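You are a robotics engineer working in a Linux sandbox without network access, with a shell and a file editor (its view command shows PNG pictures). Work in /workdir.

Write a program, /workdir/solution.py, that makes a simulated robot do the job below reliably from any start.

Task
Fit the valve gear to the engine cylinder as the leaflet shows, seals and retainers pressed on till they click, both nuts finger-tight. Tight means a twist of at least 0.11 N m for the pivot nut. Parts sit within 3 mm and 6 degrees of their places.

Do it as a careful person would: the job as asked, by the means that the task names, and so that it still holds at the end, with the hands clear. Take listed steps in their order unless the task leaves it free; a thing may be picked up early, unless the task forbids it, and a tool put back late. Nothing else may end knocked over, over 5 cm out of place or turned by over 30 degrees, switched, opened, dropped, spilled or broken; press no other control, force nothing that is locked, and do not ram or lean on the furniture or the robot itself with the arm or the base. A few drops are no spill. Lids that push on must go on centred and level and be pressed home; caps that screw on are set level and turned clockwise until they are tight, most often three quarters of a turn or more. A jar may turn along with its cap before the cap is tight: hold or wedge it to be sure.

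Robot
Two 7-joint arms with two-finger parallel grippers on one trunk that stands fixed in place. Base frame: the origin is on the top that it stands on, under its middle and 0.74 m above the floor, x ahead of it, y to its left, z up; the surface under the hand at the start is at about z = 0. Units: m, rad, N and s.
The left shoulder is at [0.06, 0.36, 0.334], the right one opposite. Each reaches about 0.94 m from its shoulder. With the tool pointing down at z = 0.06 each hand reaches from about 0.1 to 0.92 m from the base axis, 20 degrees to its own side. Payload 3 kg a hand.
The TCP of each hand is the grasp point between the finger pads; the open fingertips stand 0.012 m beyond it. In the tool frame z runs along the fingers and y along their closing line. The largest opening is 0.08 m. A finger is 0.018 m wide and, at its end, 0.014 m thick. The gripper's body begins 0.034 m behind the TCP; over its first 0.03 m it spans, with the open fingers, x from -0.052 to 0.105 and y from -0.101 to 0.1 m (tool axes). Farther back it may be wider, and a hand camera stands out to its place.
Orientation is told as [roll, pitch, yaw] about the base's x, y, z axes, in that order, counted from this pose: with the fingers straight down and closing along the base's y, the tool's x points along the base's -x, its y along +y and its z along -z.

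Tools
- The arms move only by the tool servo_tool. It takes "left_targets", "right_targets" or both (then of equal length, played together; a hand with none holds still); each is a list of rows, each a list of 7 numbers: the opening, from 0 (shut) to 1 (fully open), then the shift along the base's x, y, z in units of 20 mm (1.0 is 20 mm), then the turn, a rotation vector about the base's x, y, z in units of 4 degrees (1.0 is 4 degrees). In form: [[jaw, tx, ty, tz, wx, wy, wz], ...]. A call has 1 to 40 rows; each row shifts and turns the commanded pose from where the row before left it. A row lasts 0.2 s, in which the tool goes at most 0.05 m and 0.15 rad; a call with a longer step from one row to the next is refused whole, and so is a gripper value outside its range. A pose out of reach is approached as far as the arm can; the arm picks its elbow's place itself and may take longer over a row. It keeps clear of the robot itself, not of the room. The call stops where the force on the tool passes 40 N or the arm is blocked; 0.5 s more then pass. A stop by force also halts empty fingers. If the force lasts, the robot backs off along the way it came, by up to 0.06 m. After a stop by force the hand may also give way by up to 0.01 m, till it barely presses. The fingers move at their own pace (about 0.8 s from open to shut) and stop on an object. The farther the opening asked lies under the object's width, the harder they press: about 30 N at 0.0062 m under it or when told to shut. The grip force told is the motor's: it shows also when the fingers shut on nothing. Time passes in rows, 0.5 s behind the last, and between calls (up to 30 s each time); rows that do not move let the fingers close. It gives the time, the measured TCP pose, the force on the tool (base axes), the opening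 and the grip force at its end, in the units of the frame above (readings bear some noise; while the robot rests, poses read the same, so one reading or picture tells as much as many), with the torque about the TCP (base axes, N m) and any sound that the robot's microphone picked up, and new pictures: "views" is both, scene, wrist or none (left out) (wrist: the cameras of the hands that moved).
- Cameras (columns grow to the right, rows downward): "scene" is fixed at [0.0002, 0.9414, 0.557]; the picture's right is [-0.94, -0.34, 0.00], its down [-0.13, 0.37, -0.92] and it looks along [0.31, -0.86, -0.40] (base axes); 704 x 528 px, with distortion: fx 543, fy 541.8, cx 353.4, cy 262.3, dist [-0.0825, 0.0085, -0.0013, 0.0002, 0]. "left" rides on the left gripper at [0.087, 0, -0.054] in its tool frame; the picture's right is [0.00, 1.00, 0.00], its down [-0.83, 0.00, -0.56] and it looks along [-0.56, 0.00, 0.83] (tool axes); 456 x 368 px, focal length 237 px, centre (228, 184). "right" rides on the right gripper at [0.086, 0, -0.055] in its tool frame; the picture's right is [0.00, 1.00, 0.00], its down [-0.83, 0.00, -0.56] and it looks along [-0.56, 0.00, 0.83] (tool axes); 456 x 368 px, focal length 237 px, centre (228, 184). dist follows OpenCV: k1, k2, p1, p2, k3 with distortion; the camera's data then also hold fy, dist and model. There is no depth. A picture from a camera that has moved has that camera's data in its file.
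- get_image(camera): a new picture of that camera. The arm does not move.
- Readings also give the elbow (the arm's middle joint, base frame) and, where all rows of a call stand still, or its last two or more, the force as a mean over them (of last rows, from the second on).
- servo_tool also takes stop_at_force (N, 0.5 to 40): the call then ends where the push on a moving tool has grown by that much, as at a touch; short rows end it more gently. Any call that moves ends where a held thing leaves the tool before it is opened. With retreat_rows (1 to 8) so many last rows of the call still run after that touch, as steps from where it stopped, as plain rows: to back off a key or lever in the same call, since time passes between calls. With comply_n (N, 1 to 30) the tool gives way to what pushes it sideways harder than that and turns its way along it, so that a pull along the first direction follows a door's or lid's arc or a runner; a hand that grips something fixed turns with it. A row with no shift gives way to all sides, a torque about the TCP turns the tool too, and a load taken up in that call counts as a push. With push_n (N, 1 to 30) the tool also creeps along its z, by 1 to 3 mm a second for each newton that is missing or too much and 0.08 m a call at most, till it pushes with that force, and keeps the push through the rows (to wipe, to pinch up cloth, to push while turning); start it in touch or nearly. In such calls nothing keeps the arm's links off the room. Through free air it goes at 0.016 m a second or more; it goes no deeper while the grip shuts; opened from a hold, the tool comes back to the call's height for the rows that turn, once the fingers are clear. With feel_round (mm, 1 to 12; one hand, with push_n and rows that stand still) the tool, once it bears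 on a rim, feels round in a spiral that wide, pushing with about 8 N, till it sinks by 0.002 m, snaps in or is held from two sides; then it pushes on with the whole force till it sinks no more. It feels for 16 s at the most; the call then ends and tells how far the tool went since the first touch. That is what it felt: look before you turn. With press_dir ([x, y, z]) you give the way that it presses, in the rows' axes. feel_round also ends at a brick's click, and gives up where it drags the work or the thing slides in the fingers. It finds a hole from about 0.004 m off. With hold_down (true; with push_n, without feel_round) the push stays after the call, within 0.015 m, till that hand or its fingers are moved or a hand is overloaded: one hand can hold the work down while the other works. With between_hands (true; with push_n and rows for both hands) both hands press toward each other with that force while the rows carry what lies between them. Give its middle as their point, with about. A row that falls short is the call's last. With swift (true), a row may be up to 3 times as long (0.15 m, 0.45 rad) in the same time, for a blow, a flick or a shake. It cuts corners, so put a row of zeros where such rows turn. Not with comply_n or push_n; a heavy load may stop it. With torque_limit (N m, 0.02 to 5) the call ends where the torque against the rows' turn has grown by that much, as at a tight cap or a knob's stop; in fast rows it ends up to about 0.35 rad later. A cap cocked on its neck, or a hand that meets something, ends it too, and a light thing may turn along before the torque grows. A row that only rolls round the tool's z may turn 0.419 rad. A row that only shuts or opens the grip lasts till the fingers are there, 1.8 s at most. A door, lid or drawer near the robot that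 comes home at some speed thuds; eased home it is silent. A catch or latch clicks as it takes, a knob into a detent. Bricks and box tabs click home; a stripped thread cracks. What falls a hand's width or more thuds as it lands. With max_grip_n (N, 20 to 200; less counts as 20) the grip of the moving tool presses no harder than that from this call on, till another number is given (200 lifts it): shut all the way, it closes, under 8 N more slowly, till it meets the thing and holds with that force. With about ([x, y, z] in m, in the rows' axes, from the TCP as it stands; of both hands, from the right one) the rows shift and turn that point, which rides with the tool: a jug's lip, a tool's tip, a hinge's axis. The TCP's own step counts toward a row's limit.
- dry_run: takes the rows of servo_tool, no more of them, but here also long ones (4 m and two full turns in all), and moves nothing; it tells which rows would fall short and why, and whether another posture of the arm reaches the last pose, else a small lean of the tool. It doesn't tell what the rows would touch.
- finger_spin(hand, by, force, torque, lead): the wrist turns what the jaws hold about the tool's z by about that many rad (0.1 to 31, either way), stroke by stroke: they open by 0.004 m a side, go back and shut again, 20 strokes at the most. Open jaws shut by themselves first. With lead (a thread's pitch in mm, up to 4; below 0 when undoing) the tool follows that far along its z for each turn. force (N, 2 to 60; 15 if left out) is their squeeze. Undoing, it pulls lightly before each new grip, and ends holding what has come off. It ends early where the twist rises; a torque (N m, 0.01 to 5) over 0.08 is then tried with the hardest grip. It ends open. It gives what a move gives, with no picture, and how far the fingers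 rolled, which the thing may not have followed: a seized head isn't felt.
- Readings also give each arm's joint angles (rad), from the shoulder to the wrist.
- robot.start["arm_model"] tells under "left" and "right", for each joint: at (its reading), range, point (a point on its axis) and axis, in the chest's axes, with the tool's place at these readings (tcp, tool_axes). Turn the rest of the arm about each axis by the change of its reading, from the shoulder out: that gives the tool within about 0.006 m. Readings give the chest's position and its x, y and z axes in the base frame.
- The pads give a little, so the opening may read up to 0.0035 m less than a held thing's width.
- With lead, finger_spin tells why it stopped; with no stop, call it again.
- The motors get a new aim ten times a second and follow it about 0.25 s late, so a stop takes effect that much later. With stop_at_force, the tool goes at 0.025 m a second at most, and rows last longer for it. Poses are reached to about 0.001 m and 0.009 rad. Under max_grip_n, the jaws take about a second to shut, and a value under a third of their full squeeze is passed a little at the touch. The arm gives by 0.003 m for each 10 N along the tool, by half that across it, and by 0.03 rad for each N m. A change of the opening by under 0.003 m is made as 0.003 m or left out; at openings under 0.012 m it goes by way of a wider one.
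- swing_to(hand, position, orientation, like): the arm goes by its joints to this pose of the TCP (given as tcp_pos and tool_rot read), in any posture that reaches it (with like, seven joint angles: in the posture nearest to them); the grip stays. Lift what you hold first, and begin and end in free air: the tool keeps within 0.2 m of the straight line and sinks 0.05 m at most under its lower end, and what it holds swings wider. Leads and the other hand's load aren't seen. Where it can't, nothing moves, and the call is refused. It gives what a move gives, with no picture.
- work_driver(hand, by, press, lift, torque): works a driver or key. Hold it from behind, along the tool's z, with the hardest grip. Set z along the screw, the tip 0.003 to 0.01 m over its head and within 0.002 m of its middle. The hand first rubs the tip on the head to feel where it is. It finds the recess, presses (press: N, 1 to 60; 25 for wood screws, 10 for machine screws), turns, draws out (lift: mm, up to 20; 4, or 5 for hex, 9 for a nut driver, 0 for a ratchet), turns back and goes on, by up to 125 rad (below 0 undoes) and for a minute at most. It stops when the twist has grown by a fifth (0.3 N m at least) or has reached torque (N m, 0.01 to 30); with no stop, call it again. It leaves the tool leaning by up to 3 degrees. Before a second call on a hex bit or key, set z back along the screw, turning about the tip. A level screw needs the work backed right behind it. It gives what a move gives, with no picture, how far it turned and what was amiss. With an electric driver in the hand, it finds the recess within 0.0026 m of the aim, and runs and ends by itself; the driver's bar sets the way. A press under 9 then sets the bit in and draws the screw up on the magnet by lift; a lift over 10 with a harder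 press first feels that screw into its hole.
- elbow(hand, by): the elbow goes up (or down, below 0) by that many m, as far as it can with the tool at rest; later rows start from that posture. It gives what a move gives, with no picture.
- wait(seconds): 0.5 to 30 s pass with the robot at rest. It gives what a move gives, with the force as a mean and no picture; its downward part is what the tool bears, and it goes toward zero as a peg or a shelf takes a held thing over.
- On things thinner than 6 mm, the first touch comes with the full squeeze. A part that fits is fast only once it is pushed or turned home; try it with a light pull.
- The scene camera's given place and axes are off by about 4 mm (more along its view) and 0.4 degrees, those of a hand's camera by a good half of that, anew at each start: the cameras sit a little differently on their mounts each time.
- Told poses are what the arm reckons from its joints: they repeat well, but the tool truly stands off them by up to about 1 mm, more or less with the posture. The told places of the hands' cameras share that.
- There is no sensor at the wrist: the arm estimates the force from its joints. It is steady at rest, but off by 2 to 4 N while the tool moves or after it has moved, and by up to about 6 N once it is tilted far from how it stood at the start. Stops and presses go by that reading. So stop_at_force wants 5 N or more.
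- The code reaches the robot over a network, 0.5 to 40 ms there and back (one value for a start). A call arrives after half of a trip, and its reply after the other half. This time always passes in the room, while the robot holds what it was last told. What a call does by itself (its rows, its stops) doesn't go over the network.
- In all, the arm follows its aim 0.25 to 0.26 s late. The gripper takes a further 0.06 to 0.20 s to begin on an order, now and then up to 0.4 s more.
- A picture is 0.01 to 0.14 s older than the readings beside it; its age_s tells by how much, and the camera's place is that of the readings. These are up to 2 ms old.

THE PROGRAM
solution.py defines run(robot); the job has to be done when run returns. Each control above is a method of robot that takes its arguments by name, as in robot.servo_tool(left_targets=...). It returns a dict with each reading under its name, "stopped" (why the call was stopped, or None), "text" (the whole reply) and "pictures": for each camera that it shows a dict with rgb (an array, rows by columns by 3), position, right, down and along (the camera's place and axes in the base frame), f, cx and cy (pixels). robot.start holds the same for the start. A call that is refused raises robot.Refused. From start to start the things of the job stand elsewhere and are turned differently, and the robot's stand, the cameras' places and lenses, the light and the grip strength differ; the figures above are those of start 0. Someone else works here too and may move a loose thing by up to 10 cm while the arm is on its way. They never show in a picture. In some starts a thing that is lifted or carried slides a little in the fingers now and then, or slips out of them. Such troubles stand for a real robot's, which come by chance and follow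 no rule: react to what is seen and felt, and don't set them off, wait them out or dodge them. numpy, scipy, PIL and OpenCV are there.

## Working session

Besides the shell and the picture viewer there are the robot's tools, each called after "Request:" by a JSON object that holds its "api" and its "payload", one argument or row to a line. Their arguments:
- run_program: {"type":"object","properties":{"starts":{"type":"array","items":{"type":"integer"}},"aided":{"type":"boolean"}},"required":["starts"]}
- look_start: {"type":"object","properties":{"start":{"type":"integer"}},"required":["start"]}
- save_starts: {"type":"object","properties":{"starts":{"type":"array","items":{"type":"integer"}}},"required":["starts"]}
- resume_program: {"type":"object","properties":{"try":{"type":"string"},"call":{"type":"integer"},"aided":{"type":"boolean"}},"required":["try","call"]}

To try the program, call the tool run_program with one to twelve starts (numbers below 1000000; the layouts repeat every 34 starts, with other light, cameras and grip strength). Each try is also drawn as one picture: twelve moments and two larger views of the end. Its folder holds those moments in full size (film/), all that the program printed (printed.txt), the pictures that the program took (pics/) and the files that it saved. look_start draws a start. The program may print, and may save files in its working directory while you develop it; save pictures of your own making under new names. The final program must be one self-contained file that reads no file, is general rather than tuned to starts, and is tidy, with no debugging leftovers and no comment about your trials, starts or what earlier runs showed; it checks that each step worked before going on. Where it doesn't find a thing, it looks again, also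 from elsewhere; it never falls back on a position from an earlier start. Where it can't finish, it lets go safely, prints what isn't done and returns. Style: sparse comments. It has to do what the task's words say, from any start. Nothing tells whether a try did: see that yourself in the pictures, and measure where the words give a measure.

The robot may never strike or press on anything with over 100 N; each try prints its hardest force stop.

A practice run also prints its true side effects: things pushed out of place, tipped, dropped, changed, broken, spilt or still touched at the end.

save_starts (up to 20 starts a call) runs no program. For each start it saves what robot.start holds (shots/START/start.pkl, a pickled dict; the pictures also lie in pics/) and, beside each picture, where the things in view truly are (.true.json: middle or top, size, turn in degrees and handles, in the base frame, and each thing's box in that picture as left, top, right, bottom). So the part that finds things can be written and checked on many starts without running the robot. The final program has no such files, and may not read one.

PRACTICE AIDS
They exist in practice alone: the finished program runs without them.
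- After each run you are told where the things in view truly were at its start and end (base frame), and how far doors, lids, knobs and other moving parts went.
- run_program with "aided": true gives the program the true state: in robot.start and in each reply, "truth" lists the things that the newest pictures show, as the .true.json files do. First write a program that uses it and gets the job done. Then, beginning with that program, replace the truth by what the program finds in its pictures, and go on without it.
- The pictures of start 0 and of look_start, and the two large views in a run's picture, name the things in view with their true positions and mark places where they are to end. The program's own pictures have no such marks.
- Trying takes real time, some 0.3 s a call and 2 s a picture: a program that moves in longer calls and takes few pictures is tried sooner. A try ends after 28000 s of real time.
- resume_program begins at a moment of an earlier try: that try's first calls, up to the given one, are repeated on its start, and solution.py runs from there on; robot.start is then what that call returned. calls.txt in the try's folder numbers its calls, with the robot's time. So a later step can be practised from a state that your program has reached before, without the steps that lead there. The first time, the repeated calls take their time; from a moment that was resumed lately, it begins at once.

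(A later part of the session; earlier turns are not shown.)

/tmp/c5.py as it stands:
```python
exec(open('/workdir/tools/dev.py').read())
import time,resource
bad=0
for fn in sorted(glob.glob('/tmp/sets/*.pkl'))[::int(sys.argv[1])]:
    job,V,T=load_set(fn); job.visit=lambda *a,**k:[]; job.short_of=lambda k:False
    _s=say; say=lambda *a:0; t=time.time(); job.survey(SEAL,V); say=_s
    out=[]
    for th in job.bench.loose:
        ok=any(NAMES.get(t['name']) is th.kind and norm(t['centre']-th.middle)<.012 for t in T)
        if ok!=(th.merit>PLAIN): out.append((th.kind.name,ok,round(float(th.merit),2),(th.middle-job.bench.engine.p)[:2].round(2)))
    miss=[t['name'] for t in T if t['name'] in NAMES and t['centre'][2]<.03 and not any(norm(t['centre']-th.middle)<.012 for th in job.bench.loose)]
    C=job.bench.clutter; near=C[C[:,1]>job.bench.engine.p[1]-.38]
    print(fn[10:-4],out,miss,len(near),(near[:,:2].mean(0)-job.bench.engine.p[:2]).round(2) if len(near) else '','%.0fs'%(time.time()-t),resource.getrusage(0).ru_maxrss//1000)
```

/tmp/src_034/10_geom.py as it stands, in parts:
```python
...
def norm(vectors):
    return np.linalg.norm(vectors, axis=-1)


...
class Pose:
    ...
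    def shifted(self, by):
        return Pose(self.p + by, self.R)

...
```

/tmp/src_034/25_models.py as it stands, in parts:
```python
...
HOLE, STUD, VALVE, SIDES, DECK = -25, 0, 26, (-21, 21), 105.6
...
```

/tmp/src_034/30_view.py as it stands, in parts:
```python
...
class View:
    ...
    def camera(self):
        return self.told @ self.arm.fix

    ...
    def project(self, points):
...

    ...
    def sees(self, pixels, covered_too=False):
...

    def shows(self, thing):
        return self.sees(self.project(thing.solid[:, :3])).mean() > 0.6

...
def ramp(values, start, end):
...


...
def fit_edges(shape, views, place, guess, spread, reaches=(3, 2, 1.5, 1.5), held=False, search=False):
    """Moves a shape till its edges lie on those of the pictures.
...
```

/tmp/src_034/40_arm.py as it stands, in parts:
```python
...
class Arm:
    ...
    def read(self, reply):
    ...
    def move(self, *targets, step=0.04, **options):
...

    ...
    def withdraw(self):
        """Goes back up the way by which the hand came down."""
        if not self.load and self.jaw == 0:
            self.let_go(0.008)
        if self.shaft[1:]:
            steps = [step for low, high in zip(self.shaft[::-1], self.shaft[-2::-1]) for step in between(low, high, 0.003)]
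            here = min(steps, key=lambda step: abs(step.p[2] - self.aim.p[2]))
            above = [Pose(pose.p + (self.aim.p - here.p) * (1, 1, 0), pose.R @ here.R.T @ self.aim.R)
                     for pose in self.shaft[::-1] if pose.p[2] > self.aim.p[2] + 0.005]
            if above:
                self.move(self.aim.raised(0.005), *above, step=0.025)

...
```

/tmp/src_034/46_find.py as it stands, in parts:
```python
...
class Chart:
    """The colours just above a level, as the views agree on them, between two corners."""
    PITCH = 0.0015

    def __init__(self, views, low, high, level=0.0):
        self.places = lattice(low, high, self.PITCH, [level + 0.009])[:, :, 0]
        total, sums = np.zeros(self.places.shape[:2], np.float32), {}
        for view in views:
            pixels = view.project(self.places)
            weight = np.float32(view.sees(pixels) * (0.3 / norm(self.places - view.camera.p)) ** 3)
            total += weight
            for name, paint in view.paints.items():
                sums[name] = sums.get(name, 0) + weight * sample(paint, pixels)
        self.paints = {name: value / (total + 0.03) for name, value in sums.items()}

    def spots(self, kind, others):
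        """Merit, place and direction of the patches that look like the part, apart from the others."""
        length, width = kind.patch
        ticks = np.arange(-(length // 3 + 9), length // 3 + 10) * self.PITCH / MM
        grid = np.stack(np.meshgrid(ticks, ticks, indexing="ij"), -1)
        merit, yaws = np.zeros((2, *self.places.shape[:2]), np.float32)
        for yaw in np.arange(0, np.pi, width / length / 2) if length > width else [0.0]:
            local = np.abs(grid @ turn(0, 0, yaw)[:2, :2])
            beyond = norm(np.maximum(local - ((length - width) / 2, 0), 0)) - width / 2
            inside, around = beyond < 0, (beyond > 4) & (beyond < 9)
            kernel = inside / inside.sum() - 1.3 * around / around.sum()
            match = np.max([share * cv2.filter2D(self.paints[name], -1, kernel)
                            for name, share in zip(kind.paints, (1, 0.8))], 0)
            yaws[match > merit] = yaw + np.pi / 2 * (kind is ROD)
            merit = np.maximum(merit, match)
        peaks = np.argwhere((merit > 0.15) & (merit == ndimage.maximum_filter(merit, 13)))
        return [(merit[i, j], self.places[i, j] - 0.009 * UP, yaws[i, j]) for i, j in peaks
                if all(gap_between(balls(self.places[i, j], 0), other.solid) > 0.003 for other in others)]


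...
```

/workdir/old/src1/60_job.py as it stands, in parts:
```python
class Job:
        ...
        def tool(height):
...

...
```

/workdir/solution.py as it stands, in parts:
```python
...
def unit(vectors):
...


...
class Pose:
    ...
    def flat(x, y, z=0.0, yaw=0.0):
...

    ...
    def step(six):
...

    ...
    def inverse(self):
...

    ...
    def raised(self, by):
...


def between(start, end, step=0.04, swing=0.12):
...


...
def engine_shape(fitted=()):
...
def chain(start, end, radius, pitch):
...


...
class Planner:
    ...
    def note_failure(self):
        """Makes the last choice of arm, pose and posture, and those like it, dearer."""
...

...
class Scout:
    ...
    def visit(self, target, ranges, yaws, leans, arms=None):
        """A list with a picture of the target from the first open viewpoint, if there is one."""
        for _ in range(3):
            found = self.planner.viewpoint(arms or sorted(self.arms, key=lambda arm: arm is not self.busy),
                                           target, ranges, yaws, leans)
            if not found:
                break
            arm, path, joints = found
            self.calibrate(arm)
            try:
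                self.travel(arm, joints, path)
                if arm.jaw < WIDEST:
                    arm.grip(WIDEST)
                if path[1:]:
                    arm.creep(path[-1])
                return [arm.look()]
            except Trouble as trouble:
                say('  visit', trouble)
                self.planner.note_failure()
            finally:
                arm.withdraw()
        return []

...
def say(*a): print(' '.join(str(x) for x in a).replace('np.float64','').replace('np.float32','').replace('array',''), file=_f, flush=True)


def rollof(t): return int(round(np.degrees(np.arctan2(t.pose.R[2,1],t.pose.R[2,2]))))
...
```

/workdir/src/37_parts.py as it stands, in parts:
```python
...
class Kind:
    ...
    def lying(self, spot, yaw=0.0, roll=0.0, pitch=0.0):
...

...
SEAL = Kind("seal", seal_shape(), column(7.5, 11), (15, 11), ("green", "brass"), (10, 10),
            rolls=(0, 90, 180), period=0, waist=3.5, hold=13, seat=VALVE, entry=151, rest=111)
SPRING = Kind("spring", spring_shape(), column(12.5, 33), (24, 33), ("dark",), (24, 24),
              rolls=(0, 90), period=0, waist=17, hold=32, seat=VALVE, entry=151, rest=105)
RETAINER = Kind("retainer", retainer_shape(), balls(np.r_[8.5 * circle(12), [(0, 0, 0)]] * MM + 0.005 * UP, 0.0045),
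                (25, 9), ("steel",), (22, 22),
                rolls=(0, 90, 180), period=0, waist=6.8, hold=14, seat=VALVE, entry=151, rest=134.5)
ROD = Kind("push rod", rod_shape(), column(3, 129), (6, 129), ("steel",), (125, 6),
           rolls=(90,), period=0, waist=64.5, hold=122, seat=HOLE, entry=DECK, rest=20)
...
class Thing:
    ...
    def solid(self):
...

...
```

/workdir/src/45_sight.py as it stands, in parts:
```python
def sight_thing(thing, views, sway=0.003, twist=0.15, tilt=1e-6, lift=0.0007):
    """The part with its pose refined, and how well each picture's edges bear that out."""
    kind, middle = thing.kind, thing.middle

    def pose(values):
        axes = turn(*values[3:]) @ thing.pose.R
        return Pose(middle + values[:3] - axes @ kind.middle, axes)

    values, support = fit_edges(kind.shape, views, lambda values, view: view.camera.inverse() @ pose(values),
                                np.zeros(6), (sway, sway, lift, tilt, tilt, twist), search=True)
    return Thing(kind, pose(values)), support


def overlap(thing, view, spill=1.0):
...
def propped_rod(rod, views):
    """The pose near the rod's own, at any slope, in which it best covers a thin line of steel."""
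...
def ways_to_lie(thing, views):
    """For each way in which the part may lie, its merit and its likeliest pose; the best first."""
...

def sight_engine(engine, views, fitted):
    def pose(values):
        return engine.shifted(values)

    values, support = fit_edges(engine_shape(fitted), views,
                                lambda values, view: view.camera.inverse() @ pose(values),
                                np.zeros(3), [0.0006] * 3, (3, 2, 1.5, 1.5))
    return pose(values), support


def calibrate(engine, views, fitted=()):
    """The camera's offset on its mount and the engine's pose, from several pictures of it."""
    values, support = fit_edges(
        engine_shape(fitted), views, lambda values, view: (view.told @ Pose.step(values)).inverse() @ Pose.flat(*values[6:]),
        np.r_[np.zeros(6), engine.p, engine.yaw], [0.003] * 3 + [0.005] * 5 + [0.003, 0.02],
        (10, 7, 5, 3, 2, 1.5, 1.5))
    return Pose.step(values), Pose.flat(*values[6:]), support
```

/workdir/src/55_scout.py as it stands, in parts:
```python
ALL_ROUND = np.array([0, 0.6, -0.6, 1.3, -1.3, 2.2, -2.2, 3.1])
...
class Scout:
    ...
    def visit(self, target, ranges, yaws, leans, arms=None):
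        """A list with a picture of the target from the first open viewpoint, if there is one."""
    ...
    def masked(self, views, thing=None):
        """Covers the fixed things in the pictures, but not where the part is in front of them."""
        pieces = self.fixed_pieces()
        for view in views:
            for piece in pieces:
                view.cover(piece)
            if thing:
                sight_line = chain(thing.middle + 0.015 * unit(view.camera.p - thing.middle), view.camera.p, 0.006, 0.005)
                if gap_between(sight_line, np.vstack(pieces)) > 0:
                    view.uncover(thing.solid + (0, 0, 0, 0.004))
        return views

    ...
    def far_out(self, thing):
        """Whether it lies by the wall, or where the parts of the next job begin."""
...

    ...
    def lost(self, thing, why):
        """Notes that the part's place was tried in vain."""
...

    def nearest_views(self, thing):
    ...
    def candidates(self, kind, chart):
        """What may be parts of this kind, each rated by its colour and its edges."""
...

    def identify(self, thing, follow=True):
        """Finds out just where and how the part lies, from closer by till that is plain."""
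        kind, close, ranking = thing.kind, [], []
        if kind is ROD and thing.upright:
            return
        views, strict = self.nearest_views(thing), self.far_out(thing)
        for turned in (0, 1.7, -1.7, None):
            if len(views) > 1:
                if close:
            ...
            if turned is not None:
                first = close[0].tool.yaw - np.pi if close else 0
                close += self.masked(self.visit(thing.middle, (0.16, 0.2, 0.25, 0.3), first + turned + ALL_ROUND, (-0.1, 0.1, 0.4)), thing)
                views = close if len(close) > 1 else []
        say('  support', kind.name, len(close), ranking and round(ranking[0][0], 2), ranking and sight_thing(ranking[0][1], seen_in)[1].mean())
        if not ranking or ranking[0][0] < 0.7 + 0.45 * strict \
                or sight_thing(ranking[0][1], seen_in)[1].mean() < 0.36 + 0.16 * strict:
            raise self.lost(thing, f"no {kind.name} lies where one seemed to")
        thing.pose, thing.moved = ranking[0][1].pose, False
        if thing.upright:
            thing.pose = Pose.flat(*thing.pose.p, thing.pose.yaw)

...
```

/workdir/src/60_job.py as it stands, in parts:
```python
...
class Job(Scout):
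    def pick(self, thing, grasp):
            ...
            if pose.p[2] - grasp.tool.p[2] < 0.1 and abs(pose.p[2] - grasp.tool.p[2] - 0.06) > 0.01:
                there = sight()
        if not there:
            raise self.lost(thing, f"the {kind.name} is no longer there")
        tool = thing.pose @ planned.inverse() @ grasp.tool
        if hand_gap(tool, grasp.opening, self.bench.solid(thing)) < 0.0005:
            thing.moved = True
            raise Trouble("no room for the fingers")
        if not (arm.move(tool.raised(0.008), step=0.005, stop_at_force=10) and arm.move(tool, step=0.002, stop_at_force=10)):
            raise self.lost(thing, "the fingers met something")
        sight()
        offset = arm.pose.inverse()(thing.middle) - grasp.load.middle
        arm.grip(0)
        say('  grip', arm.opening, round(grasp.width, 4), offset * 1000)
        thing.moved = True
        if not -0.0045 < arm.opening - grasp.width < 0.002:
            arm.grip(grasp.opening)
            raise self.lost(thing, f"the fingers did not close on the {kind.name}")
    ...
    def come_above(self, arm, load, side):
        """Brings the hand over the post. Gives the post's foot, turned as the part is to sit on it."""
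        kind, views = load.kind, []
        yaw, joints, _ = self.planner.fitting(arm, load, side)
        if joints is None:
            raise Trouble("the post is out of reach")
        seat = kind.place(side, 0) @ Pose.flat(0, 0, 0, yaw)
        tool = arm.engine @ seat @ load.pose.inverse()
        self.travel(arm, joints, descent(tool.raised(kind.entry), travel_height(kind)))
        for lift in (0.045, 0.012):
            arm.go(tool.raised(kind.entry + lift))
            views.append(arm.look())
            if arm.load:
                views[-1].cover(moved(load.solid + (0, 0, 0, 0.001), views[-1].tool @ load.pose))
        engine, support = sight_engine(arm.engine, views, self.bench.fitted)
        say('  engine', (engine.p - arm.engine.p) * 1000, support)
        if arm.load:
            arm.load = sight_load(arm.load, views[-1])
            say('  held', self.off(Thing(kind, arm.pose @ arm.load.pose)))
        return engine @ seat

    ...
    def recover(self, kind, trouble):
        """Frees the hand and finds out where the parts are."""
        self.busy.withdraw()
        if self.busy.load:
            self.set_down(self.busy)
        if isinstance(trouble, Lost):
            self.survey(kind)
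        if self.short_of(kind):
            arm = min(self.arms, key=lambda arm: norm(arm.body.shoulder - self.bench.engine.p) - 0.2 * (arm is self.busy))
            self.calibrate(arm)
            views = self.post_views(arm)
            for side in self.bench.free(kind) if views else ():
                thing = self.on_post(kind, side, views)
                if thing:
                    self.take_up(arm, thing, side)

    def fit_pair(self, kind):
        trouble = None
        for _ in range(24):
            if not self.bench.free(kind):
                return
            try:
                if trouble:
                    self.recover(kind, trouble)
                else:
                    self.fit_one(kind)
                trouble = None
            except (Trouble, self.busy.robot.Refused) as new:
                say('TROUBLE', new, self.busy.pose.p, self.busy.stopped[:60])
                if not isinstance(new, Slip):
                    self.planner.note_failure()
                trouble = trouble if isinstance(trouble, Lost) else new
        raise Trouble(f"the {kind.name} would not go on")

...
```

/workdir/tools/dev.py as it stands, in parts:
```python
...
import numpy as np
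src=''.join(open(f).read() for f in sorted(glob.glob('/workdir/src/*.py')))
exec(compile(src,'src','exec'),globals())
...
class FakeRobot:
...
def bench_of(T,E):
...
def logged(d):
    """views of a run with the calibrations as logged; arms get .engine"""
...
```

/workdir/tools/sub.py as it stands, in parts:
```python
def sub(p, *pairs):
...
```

```bash
cd /workdir && cat > /tmp/t15.py <<'E'
exec(open('/workdir/tools/dev.py').read())
d='/workdir/runs/034_start149'
arms,V,log,E=logged(d)
T=[t for v in V[:14] for t in v.truth]
c=np.array([.396,-.04,.03]); I={v.i:v for v in V}
job=Job(FakeRobot(0)); job.bench=job.planner.bench=bench_of(T,E)
for lo in (560,700,790,880,970,1050,1150):
    W=[v for v in V if lo<v.i and v.camera.p[2]>.25][:10]
    job.views=job.masked(W); low, high = (0, E[1] - 0.65), E[:2] + (0.4, 0.42)
    for level in (0,.018):
        ch=Chart(W,low,high,level); S=sorted(ch.spots(ROD,[]),key=lambda s:-s[0]); out=[]
        for k,(m,p,y) in enumerate(S):
            if norm((p-c)[:2])<.04:
                th=Thing(ROD,ROD.lying(p*(1,1,0),y,np.pi/2)); vs=job.nearest_views(th)
                if vs:
                    q=Thing(ROD,propped_rod(th,vs)); out.append((k,round(float(m),2),len(vs),round(1000*norm(q.middle-c)),round(float(sight_thing(q,vs)[1].mean()),2)))
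                else: out.append((k,round(float(m),2),0))
        print(lo,level,len(S),round(float(S[0][0]),2),out)
E
OMP_NUM_THREADS=1 python3 /tmp/t15.py; grep -h "^survey" runs/03[34]_start*/log.txt | grep -o "('pus', [0-9.]*, 'T\[[^]]*\]/[89][0-9]'" | awk -F"[],[]" '{e=sqrt($4^2+$5^2); if(e<15)print $2}' | sort -n | tr '\n' ' '
```

```text
560 0 11 0.47 [(6, 0.19, 0)]
560 0.018 42 0.84 [(32, 0.29, 0), (33, 0.29, 0), (34, 0.29, 0), (35, 0.29, 0)]
700 0 28 0.4 [(13, 0.19, 0), (14, 0.19, 0)]
700 0.018 37 0.86 [(8, 0.29, 0), (9, 0.29, 0), (10, 0.29, 0), (11, 0.29, 0)]
790 0 26 0.35 [(8, 0.22, 0), (9, 0.22, 0), (10, 0.22, 0)]
790 0.018 67 0.85 [(36, 0.34, 0), (37, 0.34, 0), (38, 0.34, 0), (39, 0.34, 0)]
880 0 25 0.51 [(3, 0.3, 0), (4, 0.3, 0), (5, 0.3, 0), (6, 0.3, 0)]
880 0.018 31 0.62 [(2, 0.39, 0), (3, 0.39, 0), (4, 0.39, 0), (5, 0.39, 0)]
970 0 32 0.49 [(17, 0.19, 0), (18, 0.19, 0), (20, 0.19, 0), (24, 0.19, 0)]
970 0.018 70 0.87 [(21, 0.25, 0), (22, 0.25, 0), (23, 0.25, 2, 5, 0.65), (24, 0.25, 0)]
1050 0 14 0.56 []
1050 0.018 68 0.87 [(48, 0.3, 0), (49, 0.3, 1, 11, 0.55), (50, 0.29, 0), (51, 0.29, 0)]
1150 0 55 0.55 [(17, 0.2, 0), (18, 0.2, 0), (19, 0.2, 0), (20, 0.2, 0)]
1150 0.018 64 0.5 [(13, 0.31, 0), (15, 0.3, 0)]
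 0.44  0.45  0.46  0.46  0.49  0.5  0.5  0.53  0.58  0.59  0.6  0.62  0.63  0.65  0.67  0.68  0.68  0.73 
```

```bash
cd /workdir && cat > /tmp/e4.py <<'E'
exec(open('/workdir/tools/sub.py').read())
sub('src/46_find.py',
("""        peaks = np.argwhere((merit > 0.15) & (merit == ndimage.maximum_filter(merit, 13)))
""","""        merit += 1e-4 * np.random.default_rng(0).random(merit.shape, np.float32)
        peaks = np.argwhere((merit > 0.15) & (merit == ndimage.maximum_filter(merit, max(13, length // 3))))
"""))
sub('src/30_view.py',
("""    def shows(self, thing):
        return self.sees(self.project(thing.solid[:, :3])).mean() > 0.6""","""    def shows(self, thing):
        return self.sees(self.project(thing.solid[:, :3])).mean() > (0.4 if thing.kind is ROD else 0.6)"""))
E
python3 /tmp/e4.py; cat > /tmp/t16.py <<'E'
exec(open('/workdir/tools/dev.py').read())
import re
for s in (149,142,141,138,150):
    d=f'/workdir/runs/034_start{s}'
    arms,V,log,E=logged(d)
    T=[t for v in V[:14] for t in v.truth]
    job=Job(FakeRobot(0)); job.bench=job.planner.bench=bench_of(T,E)
    job.bench.fitted=[(k,s) for k in (SEAL,SPRING,RETAINER) for s in SIDES]
    last=-99; n=0
    for v in V:
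        R=[t for t in v.truth or [] if t['name']=='push rod' and t.get('tilt',0)>45 and t['centre'][2]<.04]
        if not R or v.i<last+80 or v.camera.p[2]<.27 or n>6: continue
        W=[w for w in V if v.i-10<w.i<v.i+45 and w.camera.p[2]>.25][:10]
        if len(W)<6: continue
        last=v.i; n+=1; c=np.array(R[0]['centre'])
        job.views=job.masked(W); low, high = (0, E[1] - 0.65), E[:2] + (0.4, 0.42)
        job.bench.loose=[]
        F=sorted(job.candidates(ROD,Chart(W,low,high)),key=lambda t:-t.merit)
        print(s,v.i,len(W),' '.join('%.2f%s'%(t.merit,'*' if norm((t.middle-c)[:2])<.03 else '') for t in F))
E
OMP_NUM_THREADS=1 python3 /tmp/t16.py
```

```text
149 559 10 0.32* 0.23 0.19 0.06 0.02 0.01 -0.06 -0.06
149 639 10 0.35* 0.25 0.15 0.12 -0.05
149 720 10 0.50 0.49* 0.26 0.21 0.20 0.17 0.11 -0.01
149 805 10 0.32* 0.20 0.16 0.16 0.14 0.14 0.13 0.10
149 885 10 0.28* 0.25 0.25 0.22 0.20 0.19 0.18 0.05
149 965 10 0.50* 0.50 0.23 0.23 0.21 0.21 0.10 0.10
149 1051 10 0.36* 0.18 0.18 0.18 0.17 0.14 0.11 0.08
142 742 8 0.67* 0.32 0.24 0.21 0.15 0.14 0.12 0.04
142 835 8 0.63* 0.34 0.24 0.21 0.21 0.17 0.15 0.14
142 943 8 0.61* 0.26 0.17 0.13 0.08 0.08 0.05 -0.02
141 783 8 0.55* 0.39 0.24 0.23 0.20 0.11 0.08 -0.08
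141 864 8 0.70* 0.24 0.24 0.17 0.17 0.06 0.03 0.02
141 956 8 0.65* 0.25 0.16 0.15 0.15 0.10 0.08 0.08
150 1090 8 0.62* 0.27 0.21 0.16 0.14 0.13 0.05 0.01
150 1180 10 0.58* 0.27 0.16 0.16 0.13 0.07 0.04 0.04
150 1263 10 0.71* 0.25 0.15 0.15 0.15 0.05 0.01 -0.03
150 1344 10 0.62* 0.18 0.17 0.15 0.13 -0.00 -0.04
150 1425 10 0.74* 0.29 0.23 0.17 -0.10
```

```bash
cd /workdir && sed -i '/merit += 1e-4 \* np.random/d' src/46_find.py && sed -i 's/^for lo in (560,700,790,880,970,1050,1150):/for lo in (790,):/' /tmp/t13.py && OMP_NUM_THREADS=1 python3 /tmp/t13.py; OMP_NUM_THREADS=1 timeout 550 python3 /tmp/c5.py 1 2>&1 | tail -12 | cut -c1-200
```

```text
790 8.2 0.35 [  6. -10. -27.]
  lies 0 [(111, 0.82)] 
  lies 2 [(110, 0.92)] 
  lies 3 [(110, 0.87)] 
  support push rod 3 0.87 0.5299453762021448
    -> [-0.   2.   0.1] 109.71577456622992
None
('right', array([ 0.4 , -0.04,  0.04]), np.float64(-0.07464867531260433), np.float64(0.0))
025_78_401 [] [] 13 [ 0.39 -0.09] 11s 297
025_79_226 [('seal', False, 0.55, array([-0.1 , -0.12]))] [] 0  11s 297
025_79_268 [('seal', False, 0.5, array([-0.12, -0.22])), ('seal', False, 0.54, array([-0.1 , -0.12]))] [] 61 [0.39 0.38] 11s 299
025_79_3 [] [] 0  10s 299
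025_80_4 [] [] 3 [ 0.19 -0.14] 7s 299
025_80_67 [] [] 7 [ 0.13 -0.2 ] 6s 299
025_81_3 [] [] 60 [0.37 0.38] 9s 299
025_82_138 [] [] 235 [0.36 0.37] 10s 299
025_82_201 [] [] 0  10s 299
025_82_273 [('seal', False, 0.54, array([-0.13, -0.25]))] [] 0  9s 299
025_82_321 [] [] 267 [0.36 0.36] 6s 299
025_82_4 [] [] 60 [0.36 0.39] 10s 299
```

```bash
cd /workdir && cat src/10_geom.py src/20_shape.py src/25_models.py; sed -n 70,190p src/35_body.py; cat tools/mk.sh tools/body.py tools/rec.py
```

```text
"""Fits seals, springs, retainers, push rods, rocker arms and nuts to the engine cylinder."""
import collections
import contextlib
import functools
import itertools
import operator

import cv2
import numpy as np
from scipy import ndimage
from scipy.spatial import KDTree
from scipy.spatial.distance import cdist
from scipy.spatial.transform import Rotation

MM = 0.001
UP = np.array([0.0, 0.0, 1.0])
FINGERS_DOWN = np.diag([-1.0, 1.0, -1.0])
WIDEST = 0.08


class Trouble(Exception):
    """A step did not work out."""


class Lost(Trouble):
    """A part is not where it was thought to be."""


class Slip(Lost):
    """A part has left the fingers."""


def turn(*vector):
    return Rotation.from_rotvec(vector).as_matrix()


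def turn_of(matrix):
    return Rotation.from_matrix(matrix).as_rotvec()


def attitude(yaw=0.0, pitch=0.0, roll=0.0):
    return turn(0, 0, yaw) @ turn(0, pitch, 0) @ turn(roll, 0, 0) @ FINGERS_DOWN


def wrap(angle):
    return (angle + np.pi) % (2 * np.pi) - np.pi


def norm(vectors):
    return np.linalg.norm(vectors, axis=-1)


def unit(vectors):
    return vectors / np.maximum(norm(vectors), 1e-12)[..., None]


def circle(count):
    angles = np.linspace(0, 2 * np.pi, count, endpoint=False)
    return np.c_[np.cos(angles), np.sin(angles), np.zeros(count)]


class Pose:
    def __init__(self, place=(0, 0, 0), axes=np.eye(3)):
        self.p, self.R = np.array(place, float), np.array(axes, float)

    @staticmethod
    def flat(x, y, z=0.0, yaw=0.0):
        return Pose((x, y, z), turn(0, 0, yaw))

    @staticmethod
    def step(six):
        return Pose(six[:3], turn(*six[3:6]))

    @property
    def yaw(self):
        return np.arctan2(self.R[1, 0], self.R[0, 0])

    def __matmul__(self, other):
        return Pose(self(other.p), self.R @ other.R)

    def __call__(self, points):
        return np.asarray(points) @ self.R.T + self.p

    def inverse(self):
        return Pose(-self.R.T @ self.p, self.R.T)

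    def shifted(self, by):
        return Pose(self.p + by, self.R)

    def raised(self, by):
        return self.shifted(by * UP)


def between(start, end, step=0.04, swing=0.12):
    shift, twist = end.p - start.p, turn_of(end.R @ start.R.T)
    count = int(max(1, np.ceil(norm(shift) / step), np.ceil(norm(twist) / swing)))
    return [Pose(start.p + share * shift, turn(*share * twist) @ start.R)
            for share in np.arange(1, count + 1) / count]


class Shape:
    """The visible edges of a rigid thing, built from sizes in mm.

    An edge's sign is +1 where its outer side is the brighter one, 0 where that is open.
    """

    def __init__(self):
        self.fixed, self.walls, self.posts, self.prisms, self.hulls = [], [], [], [], []

    def _add(self, points, along, outward, sign):
        columns = np.broadcast_arrays(np.array(points) * MM, along, outward)
        self.fixed.append(np.c_[np.hstack(columns), np.full(len(points), sign)])
        return self

    def ring(self, x, y, z, radius, sign=0):
        outward = circle(int(np.clip(4 * radius, 16, 40)))
        return self._add(radius * outward + (x, y, z), np.cross(UP, outward), outward, sign)

    def line(self, start, end, sign=0, pitch=4):
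        start, end = np.array(start, float), np.array(end, float)
        count = max(2, int(norm(end - start) / pitch))
        points = start + (end - start) * ((np.arange(count) + 0.5) / count)[:, None]
        along = unit(end - start)
        outward = np.cross(along, UP) if abs(along[2]) < 0.9 else unit(start * (1, 1, 0))
        return self._add(points, along, outward, sign)

    def outline(self, corners, z, sign=0, pitch=4, skip=0.0):
        """Corners go anticlockwise; skip leaves out that much at each one."""
        corners = np.c_[corners, np.full(len(corners), z)]
        for start, end in zip(corners, np.roll(corners, -1, 0)):
            gap = skip * unit(end - start)
            self.line(start + gap, end - gap, sign, pitch)
        return self

    def wall(self, x, y, low, high, radius, sign=0, pitch=2.5):
        for z in np.linspace(low, high, max(2, int((high - low) / pitch))):
            self.walls.append([x * MM, y * MM, z * MM, radius * MM, sign])
        return self

    def post(self, x, y, low, high, radius):
        self.posts.append(np.array([x, y, low + 0.3, high - 0.3, radius - 0.3]) * MM)
        self.hulls.append(np.vstack([radius * circle(16) + (x, y, z) for z in (low, high)]) * MM)
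        return self

    def prism(self, corners, low, high):
        corners = np.c_[corners, np.full(len(corners), low)] * MM
        normals = np.r_[unit(np.cross(np.roll(corners, -1, 0) - corners, UP)), [UP, -UP]]
        levels = np.r_[np.sum(normals[:-2] * corners, 1), high * MM, -low * MM]
        self.prisms.append((normals, levels - 0.3 * MM))
        self.hulls.append(np.r_[corners, corners + (high - low) * MM * UP])
        return self

    def shade(self, other, offset):
        """Lets another shape, standing at the offset, hide this one's edges."""
        x, y, z = offset
        self.posts += [post + (x, y, z, z, 2 * MM) for post in other.posts]
        self.prisms += [(normals, levels + normals @ offset + 2 * MM) for normals, levels in other.prisms]

    def hides(self, points, eye):
        rays = eye - points
        rays[np.abs(rays) < 1e-9] = 1e-9
        hidden = np.zeros(len(points), bool)
        for x, y, low, high, radius in self.posts:
            offset = points[:, :2] - (x, y)
            a = np.sum(rays[:, :2] ** 2, 1)
            b = np.sum(offset * rays[:, :2], 1)
            root = b * b - a * (np.sum(offset ** 2, 1) - radius ** 2)
            half = np.sqrt(np.maximum(root, 0))
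            ends = (np.array([[low], [high]]) - points[:, 2]) / rays[:, 2]
            enter = np.maximum((-b - half) / a, ends.min(0))
            leave = np.minimum((-b + half) / a, ends.max(0))
            hidden |= (leave > np.maximum(enter, 0) + 1e-4) & (enter < 1)
        for normals, levels in self.prisms:
            slopes = rays @ normals.T + 1e-12
            ends = (levels - points @ normals.T) / slopes
            enter = np.where(slopes < 0, ends, -np.inf).max(1)
            leave = np.where(slopes > 0, ends, np.inf).min(1)
            hidden |= (leave > np.maximum(enter, 0) + 1e-4) & (enter < 1)
        return hidden

    def edges(self, eye):
        """Rows of point, tangent, outward direction and sign, as seen from the eye."""
        rows = list(self.fixed)
        if self.walls:
            walls = np.array(self.walls)
            toward = (eye - walls[:, :3]) * (1, 1, 0)
            cosine = np.minimum(walls[:, 3] / norm(toward), 1)[:, None]
            toward = unit(toward)
            for side in (1, -1):
                outward = cosine * toward + side * np.sqrt(1 - cosine ** 2) * np.cross(UP, toward)
                points = walls[:, :3] + walls[:, 3:4] * outward
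                rows.append(np.c_[points, np.tile(UP, (len(walls), 1)), outward, walls[:, 4]])
        rows = np.vstack(rows)
        return rows[~self.hides(rows[:, :3], eye)]


def rectangle(x0, x1, half_width):
    return [(x1, -half_width), (x1, half_width), (x0, half_width), (x0, -half_width)]


def block(x, y, z):
    return np.array(list(itertools.product(x, y, z))) * MM


# One finger from its pad outward, in the tool's frame.
FINGER = [block((-9, 9), (-0.5, 14), (-7, 12)),
          np.r_[block((-9, 9), (7, 15), (-5,)), block((-11, 11), (14, 27), (-26,))],
          block((-11, 11), (4, 27), (-45, -26))]

# The engine's frame stands on the bench under its middle, with x toward the valves (mm).
HOLE, STUD, VALVE, SIDES, DECK = -25, 0, 26, (-21, 21), 105.6
SOCKETS = -24, 24


def engine_shape(fitted=()):
    shape = Shape().outline(rectangle(-65, 65, 70), 4.6, 1, 6, 3)
    shape.prism(rectangle(-48, 48, 49), 11, 100).prism(rectangle(-20, 57, 57), 20, 95)
    for y in SIDES:
        shape.ring(HOLE, y, 103.3, 3.44, 1).ring(HOLE, y, DECK, 5.45)
        shape.ring(STUD, y, DECK, 5.4, 1).wall(STUD, y, 108, 148, 5.4, 1)
        shape.wall(STUD, y, 153, 165, 3.92, 1).ring(STUD, y, 165.8, 3.92, 1)
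        shape.ring(VALVE, y, DECK, 7.73).ring(VALVE, y, 110.2, 7.73)
        shape.wall(VALVE, y, 113, 148, 3.24).ring(VALVE, y, 149.4, 3.24)
        shape.post(STUD, y, 100, 150.1, 5.4).post(STUD, y, 100, 165.8, 3.92)
        shape.post(VALVE, y, 100, 110.2, 7.73).post(VALVE, y, 100, 149.4, 3.24)
    for kind, side in fitted:
        shape.shade(kind.shape, kind.place(side).p)
    return shape


def holder_shape():
    shape = Shape().outline(rectangle(-29, 29, 45), 41, 0, 5, 3).outline(rectangle(-29, 29, 45), 0, 1, 5, 3)
    for y in SOCKETS:
        shape.wall(0, y, 45, 133, 3, pitch=6)
    return shape.prism(rectangle(-29, 29, 45), 0, 41)


def on_leaflet(across, up):
    """The leaflet's frame stands at the middle of its foot line, with x toward its back."""
    return np.stack(np.broadcast_arrays(0.577 * np.array(up), across, up), -1).reshape(-1, 3)


def leaflet_shape():
    corners = on_leaflet((-211, -211, 211, 211), (262, 0, 0, 262))
    return functools.reduce(lambda shape, ends: shape.line(*ends, 0, 8), zip(corners, corners[1:]), Shape())


ENGINE, HOLDER, LEAFLET = engine_shape(), holder_shape(), leaflet_shape()
    def __init__(self, start, name, tool):
        model = start["arm_model"][name]
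        chest = Pose(start["chest position"], np.transpose(start["chest axes"]))
        self.at, self.tool = np.array(model["at"]), tool
        self.low, self.high = np.transpose(model["range"])
        self.points, self.axes = chest(model["point"]), np.array(model["axis"]) @ chest.R.T
        self.crosses = np.array([np.cross(np.eye(3), axis) for axis in unit(self.axes)])
        self.shoulder = self.points[1]
        foot = self.shoulder * (1, 1, 0)
        self.stand_pieces = [chain(foot + 0.1 * UP, foot + 0.26 * UP, 0.06, 0.015),
                             np.vstack([chain(foot + (0, y, z), foot + (-0.08, y, z), radius, 0.02)
                                        for y, z, radius in ((0.035, 0, 0.065), (-0.035, 0, 0.065), (0, 0, 0.076),
                                                             (0, 0.025, 0.072), (0, 0.05, 0.068), (0, 0.075, 0.064))])]
        # The robot keeps its hands out of a drum round the foot.
        self.stand = np.r_[self.stand_pieces[0], chain(foot, foot + 0.09 * UP, 0.105, 0.015),
                           balls(foot + 0.085 * circle(40) + 0.131 * UP, 0.02)]

    def forward(self, joints):
        """The tool's pose, with a point on each joint's axis and that axis."""
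        angles = (joints - self.at)[:, None, None]
        turns = np.eye(3) + np.sin(angles) * self.crosses \
            + (1 - np.cos(angles)) * (self.crosses @ self.crosses)
        shift, axes, points, lines = np.zeros(3), np.eye(3), [], []
        for point, line, rotation in zip(self.points, self.axes, turns):
            points.append(shift + axes @ point)
            lines.append(axes @ line)
            axes = axes @ rotation
            shift = points[-1] - axes @ point
        return Pose(shift, axes) @ self.tool, np.array(points), np.array(lines)

    def slack(self, joints):
        return np.minimum(joints - self.low, self.high - joints)

    def solve(self, goal, joints, ease=0.0, rounds=12):
        """Joint angles for the pose, or None; ease draws them away from their ends."""
        for count in range(rounds):
            tool, points, lines = self.forward(joints)
            error = np.r_[goal.p - tool.p, 0.3 * turn_of(goal.R @ tool.R.T)]
            easing = ease if count < rounds - 8 else 0.0
            if not easing and norm(error) < 0.001:
                return joints
            slopes = np.c_[np.cross(lines, tool.p - points), 0.3 * lines].T
            inverse = slopes.T @ np.linalg.inv(slopes @ slopes.T + 2e-4 * np.eye(6))
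            wish = easing * ((0.3 / (joints - self.low + 0.1)) ** 2
                             - (0.3 / (self.high - joints + 0.1)) ** 2
                             - joints * (0, 0, 0.1, 0, 0.1, 0, 0))
            change = inverse @ error
            if easing:
                idle = np.linalg.svd(slopes)[2][6]
                change += idle * np.clip(idle @ wish, -0.15, 0.15)
            change *= min(1, 0.5 / max(np.abs(change).max(), 1e-9))
            joints = np.clip(joints + change, self.low + 0.02, self.high - 0.02)
        return None

    def postures(self, goal):
        """Postures for the pose: with the elbow up, then with it swung out more and more."""
        offset = goal.p - self.shoulder
        for seed, way, ease in ((ELBOW_UP, 1, 0.7), (ELBOW_ASIDE, 1, 0), (ELBOW_ASIDE, -1, 0),
                                (ELBOW_OUT, 1, 0.7), (ELBOW_OUT, -1, 0.7)):
            joints = np.multiply(seed, way ** np.arange(1, 8))
            joints[0] += np.arctan2(offset[1], offset[0]) * np.sign(self.axes[0, 2])
            tool, _, lines = self.forward(joints)
            middle = (self.low[6] + self.high[6]) / 2
            joints[6] = middle + wrap((goal.yaw - tool.yaw) * np.sign(lines[6, 2]) - middle)
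            joints = self.solve(goal, np.clip(joints, self.low, self.high), ease, 20)
            if joints is not None:
                yield joints

    def routes(self, poses, solid):
        """Postures at the first pose from which the arm gets through them all, with their strain."""
        for joints in self.postures(poses[-1]):
            slack = 0.3
            for pose in poses[::-1]:
                joints = self.solve(pose, joints)
                if joints is None or self.links_gap(joints, solid) < 0.005:
                    break
                slack = min(slack, self.slack(joints).min())
            else:
                if slack > 0.04:
                    yield joints, (0.3 - slack) / 0.3 + 0.2 * abs(joints[2])

    def stages(self, start, end):
        """The way between two postures, cut into swings that keep the tool near a straight line."""
        first, *middle, last = [self.forward(joints)[0].p for joints in np.linspace(start, end, 5)]
        bulges = middle - np.linspace(first, last, 5)[1:-1]
        if norm(bulges).max() < 0.14 and bulges[:, 2].min() > -0.035:
            return [end]
        return self.stages(start, (start + end) / 2) + self.stages((start + end) / 2, end)

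    def forearm(self, points, lines):
        wrist, side = points[4], lines[5] * np.sign(self.axes[0, 2])
        back = lines[4] * np.sign(lines[4] @ (points[3] - wrist))
        return np.r_[chain(wrist - 0.005 * side, wrist + 0.075 * side, 0.053, 0.025),
                     chain(wrist + 0.075 * side, wrist + 0.06 * side + 0.2 * back, 0.04, 0.03),
                     chain(wrist, wrist + 0.2 * back, 0.045, 0.03),
                     chain(wrist + 0.2 * back, wrist + 0.31 * back, 0.06, 0.03),
                     chain(points[3] - 0.06 * lines[3], points[3] + 0.06 * lines[3], 0.062, 0.03)]

    def upper_arm(self, points, lines):
        return np.r_[chain(points[1] - 0.07 * lines[1], points[1] + 0.07 * lines[1], 0.06, 0.025),
                     chain(points[1], points[2], 0.062, 0.03)]

    def solid(self, joints):
        tool, points, lines = self.forward(joints)
        hand = np.r_[chain((0, -0.075, -0.075), (0, 0.075, -0.075), 0.06, 0.035),
                     balls([(0.09, 0, -0.07), (0, -0.04, -0.01), (0, 0.04, -0.01)], 0.035),
                     chain((0, 0, -0.15), (0, 0, -0.26), 0.055, 0.04)]
        links = np.r_[self.upper_arm(points, lines), self.forearm(points, lines), moved(hand, tool)]
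        return np.r_[self.stand, links + (0, 0, 0, 0.008)]

    def links_gap(self, joints, solid):
        """The least distance from the forearm to the balls, or from the hand to the shoulder."""
        tool, points, lines = self.forward(joints)
        links = self.forearm(points, lines)
        lowest = np.min(links[:, 2] - links[:, 3])
        return min(lowest - 0.015, gap_between(links, solid[solid[:, 2] + solid[:, 3] > lowest - 0.03]),
                   hand_gap(tool, WIDEST, self.upper_arm(points, lines)) - 0.015)
cd /workdir; cat src/*.py tools/aid.py tools/rec.py ${1:-/tmp/body.py} > solution.py; python3 -c "import ast;ast.parse(open('solution.py').read())"


def rollof(t): return int(round(np.degrees(np.arctan2(t.pose.R[2,1],t.pose.R[2,2]))))
def _off(job,th):
    T=[t for t in (job.arms[0].robot.truth or []) if NAMES.get(t['name']) is th.kind]
    if not T: return ''
    t=min(T,key=lambda t:norm(t['centre']-th.middle)); return 'T%s/%d'%(np.round((th.middle-t['centre'])*1000).astype(int).tolist(),t['tilt'])
Scout.off=_off
_run=run
def run(robot):
    robot=Recorder(robot)
    try: _run(robot)
    except Exception:
        import traceback; say(traceback.format_exc()); print('CRASH')
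    finally: robot.save()


import pickle
class Recorder:
    def __init__(s, robot):
        s._r = robot; s.start = robot.start; s.Refused = robot.Refused; s.n = -1; s.f = open('rec.pkl', 'wb'); pickle.dump(s.start, s.f); s.truth = robot.start.get('truth')
    def __getattr__(s, name):
        def call(**k):
            o = getattr(s._r, name)(**k); s.n += 1; pickle.dump((name, k, o), s.f); s.f.flush()
            odd=[l[:130] for l in o['text'].split('\n') if not l.startswith(('t:','left_','right_','chest','left joints','right joints','stopped: None','taken','every row','fingers rolled','strokes','heard: snap')) and not any(w in l for w in('as much as was asked','since the first touch','it sank and bears','twist at the wrist','stops so far','hardest press of'))]
            if odd: say('   !!',s.n,name,odd)
            if o.get('truth'): s.truth = o['truth']
            return o
        return call
    def save(s):
        import resource; say('MEM', resource.getrusage(0).ru_maxrss // 1000, 'CPU', int(resource.getrusage(0).ru_utime))
np.set_printoptions(precision=2, suppress=True, linewidth=170)
_f = open('log.txt', 'w')
def say(*a): print(' '.join(str(x) for x in a).replace('np.float64','').replace('np.float32','').replace('array',''), file=_f, flush=True)
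```

```bash
cd /workdir && cat > tools/final.py <<'E'
import glob,re,ast
s=''.join(open(f).read() for f in sorted(glob.glob('/workdir/src/*.py')))
s=''.join(l for l in s.splitlines(True) if not l.strip().startswith('say('))
s=s.replace("except Trouble as trouble:\n                self.planner.note_failure()","except Trouble:\n                self.planner.note_failure()")
ast.parse(s); open('/workdir/solution.py','w').write(s)
for i,l in enumerate(s.splitlines(),1):
    if len(l)>120: print(i,len(l),l.strip()[:90])
print(len(s.splitlines()),'lines')
E
python3 tools/final.py; python3 -m pyflakes solution.py 2>&1 | head; grep -n "say\|\.off(\|rollof\|truth\|open(" solution.py
```

```text
295 123 paints = {"pale": ramp(blue, 0.05, 0.15), "brown": ramp(0.5 * blue - green, 0.04, 0.1) * r
869 123 steps = [step for low, high in zip(self.shaft[::-1], self.shaft[-2::-1]) for step in betwe
1009 125 engine_shape(fitted), views, lambda values, view: (view.told @ Pose.step(values)).inverse(
1542 122 sight_line = chain(thing.middle + 0.015 * unit(view.camera.p - thing.middle), view.camera.
1690 135 if ranking[0][0] > max(1.1, *[merit + 0.17 for merit, _ in ranking[1:]], 0) and (close or 
1694 139 close += self.masked(self.visit(thing.middle, (0.16, 0.2, 0.25, 0.3), first + turned + ALL
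1766 125 if not (arm.move(tool.raised(0.008), step=0.005, stop_at_force=10) and arm.move(tool, step
1962 122 arm = min(self.arms, key=lambda arm: norm(arm.body.shoulder - self.bench.engine.p) - 0.2 *
2008 lines
python3.13: No module named pyflakes
```

```bash
cd /workdir && cat > /tmp/e5.py <<'E'
exec(open('/workdir/tools/sub.py').read())
sub('src/30_view.py',
("""        paints = {"pale": ramp(blue, 0.05, 0.15), "brown":""","""        paints = {"pale": ramp(blue, 0.05, 0.15),
                  "brown":"""))
sub('src/40_arm.py',
("""            steps = [step for low, high in zip(self.shaft[::-1], self.shaft[-2::-1]) for step in between(low, high, 0.003)]
""","""            steps = [step for ends in zip(self.shaft[::-1], self.shaft[-2::-1]) for step in between(*ends, 0.003)]
"""))
sub('src/45_sight.py',
("""    values, support = fit_edges(
        engine_shape(fitted), views, lambda values, view: (view.told @ Pose.step(values)).inverse() @ Pose.flat(*values[6:]),
        np.r_[np.zeros(6), engine.p, engine.yaw], [0.003] * 3 + [0.005] * 5 + [0.003, 0.02],
        (10, 7, 5, 3, 2, 1.5, 1.5))
""","""    def place(values, view):
        return (view.told @ Pose.step(values)).inverse() @ Pose.flat(*values[6:])

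    values, support = fit_edges(engine_shape(fitted), views, place, np.r_[np.zeros(6), engine.p, engine.yaw],
                                [0.003] * 3 + [0.005] * 5 + [0.003, 0.02], (10, 7, 5, 3, 2, 1.5, 1.5))
"""))
sub('src/55_scout.py',
("""                sight_line = chain(thing.middle + 0.015 * unit(view.camera.p - thing.middle), view.camera.p, 0.006, 0.005)
""","""                eye = view.camera.p
                sight_line = chain(thing.middle + 0.015 * unit(eye - thing.middle), eye, 0.006, 0.005)
"""),
(("    def identify(self, thing, follow=True):","        thing.pose, thing.moved = ranking"),'''    def recentre(self, thing, views):
        """Puts the part on the likeliest patch near it; tells whether that lies well apart."""
        kind, middle = thing.kind, thing.middle
        others = [other for other in self.bench.loose if other is not thing]
        spots = Chart(views, middle[:2] - 0.1, middle[:2] + 0.1).spots(kind, others)
        if spots:
            _, place, yaw = max(spots, key=lambda spot: spot[0] - 2 * norm(spot[1] - middle))
            thing.pose = kind.lying(place, yaw, kind.rolls[0])
        return norm((thing.middle - middle)[:2]) > 0.04

    def identify(self, thing, follow=True):
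        """Finds out just where and how the part lies, from closer by till that is plain."""
        kind, close, ranking = thing.kind, [], []
        if kind is ROD and thing.upright:
            return
        views, strict = self.nearest_views(thing), self.far_out(thing)
        for turned in (0, 1.7, -1.7, None):
            if len(views) > 1:
                if close and self.recentre(thing, close) and follow:
                    thing.moved = True
                    return self.identify(thing, False)
                ranking, seen_in = ways_to_lie(thing, views), views
                say('  lies', len(close), [(rollof(t), round(float(m), 2)) for m, t in ranking], self.off(ranking[0][1]))
                plain = ranking[0][0] > max([1.1] + [merit + 0.17 for merit, _ in ranking[1:]])
                if plain and (close or not (thing.moved or strict)):
                    break
            if turned is not None:
                yaws = ALL_ROUND + turned + (close[0].tool.yaw - np.pi if close else 0)
                close += self.masked(self.visit(thing.middle, (0.16, 0.2, 0.25, 0.3), yaws, (-0.1, 0.1, 0.4)), thing)
                views = close if len(close) > 1 else []
        say('  support', kind.name, len(close), ranking and round(ranking[0][0], 2), ranking and sight_thing(ranking[0][1], seen_in)[1].mean())
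        if not ranking or ranking[0][0] < 0.7 + 0.45 * strict \\
                or sight_thing(ranking[0][1], seen_in)[1].mean() < 0.36 + 0.16 * strict:
            raise self.lost(thing, f"no {kind.name} lies where one seemed to")
'''))
sub('src/60_job.py',
("""        if not (arm.move(tool.raised(0.008), step=0.005, stop_at_force=10) and arm.move(tool, step=0.002, stop_at_force=10)):
""","""        if not (arm.move(tool.raised(0.008), step=0.005, stop_at_force=10)
                and arm.move(tool, step=0.002, stop_at_force=10)):
"""),
("""            arm = min(self.arms, key=lambda arm: norm(arm.body.shoulder - self.bench.engine.p) - 0.2 * (arm is self.busy))
""","""            place = self.bench.engine.p
            arm = min(self.arms, key=lambda arm: norm(arm.body.shoulder - place) - 0.2 * (arm is self.busy))
"""),
("for _ in range(24):","for _ in range(30):"))
E
python3 /tmp/e5.py; python3 tools/final.py; python3 - <<'E'
import ast,collections
s=open('/workdir/solution.py').read(); t=ast.parse(s)
names=collections.Counter()
for n in ast.walk(t):
    if isinstance(n,ast.Name) and isinstance(n.ctx,ast.Load): names[n.id]+=1
    if isinstance(n,ast.Attribute) and isinstance(n.ctx,ast.Load): names[n.attr]+=1
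    if isinstance(n,ast.keyword) and n.arg: names['kw:'+n.arg]+=1
for n in ast.walk(t):
    if isinstance(n,(ast.FunctionDef,ast.ClassDef)) and not names[n.name] and not n.name.startswith('__'): print('unused def',n.name)
    if isinstance(n,ast.Attribute) and isinstance(n.ctx,ast.Store) and not names[n.attr]: print('unused attr',n.attr)
    if isinstance(n,ast.FunctionDef):
        loads={x.id for x in ast.walk(n) if isinstance(x,ast.Name) and isinstance(x.ctx,ast.Load)}
        for x in ast.walk(n):
            if isinstance(x,ast.Name) and isinstance(x.ctx,ast.Store) and x.id not in loads and x.id!='_': print('unused local',n.name,x.id)
        for a in n.args.args:
            if a.arg not in loads and a.arg!='self': print('unused arg',n.name,a.arg)
for n in t.body:
    if isinstance(n,ast.Assign):
        for x in ast.walk(n):
            if isinstance(x,ast.Name) and isinstance(x.ctx,ast.Store) and not names[x.id]: print('unused global',x.id)
E
```

```text
2017 lines
unused def run
unused local come_above support
```

```bash
cd /workdir && cat > /tmp/e6.py <<'E'
exec(open('/workdir/tools/sub.py').read())
sub('src/45_sight.py',
(("def sight_engine(","def calibrate("),'''def sight_engine(engine, views, fitted):
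    values = fit_edges(engine_shape(fitted), views, lambda values, view: view.camera.inverse() @ engine.shifted(values),
                       np.zeros(3), [0.0006] * 3, (3, 2, 1.5, 1.5))[0]
    return engine.shifted(values)


'''))
sub('src/60_job.py',("engine, support = sight_engine","engine = sight_engine"),("* 1000, support)\n        if arm.load:","* 1000)\n        if arm.load:"))
sub('src/46_find.py',("just above a level, as","just above the bench, as"),("def __init__(self, views, low, high, level=0.0):","def __init__(self, views, low, high):"),("[level + 0.009]","[0.009]"))
E
python3 /tmp/e6.py; python3 tools/final.py
```

```text
2013 lines
```

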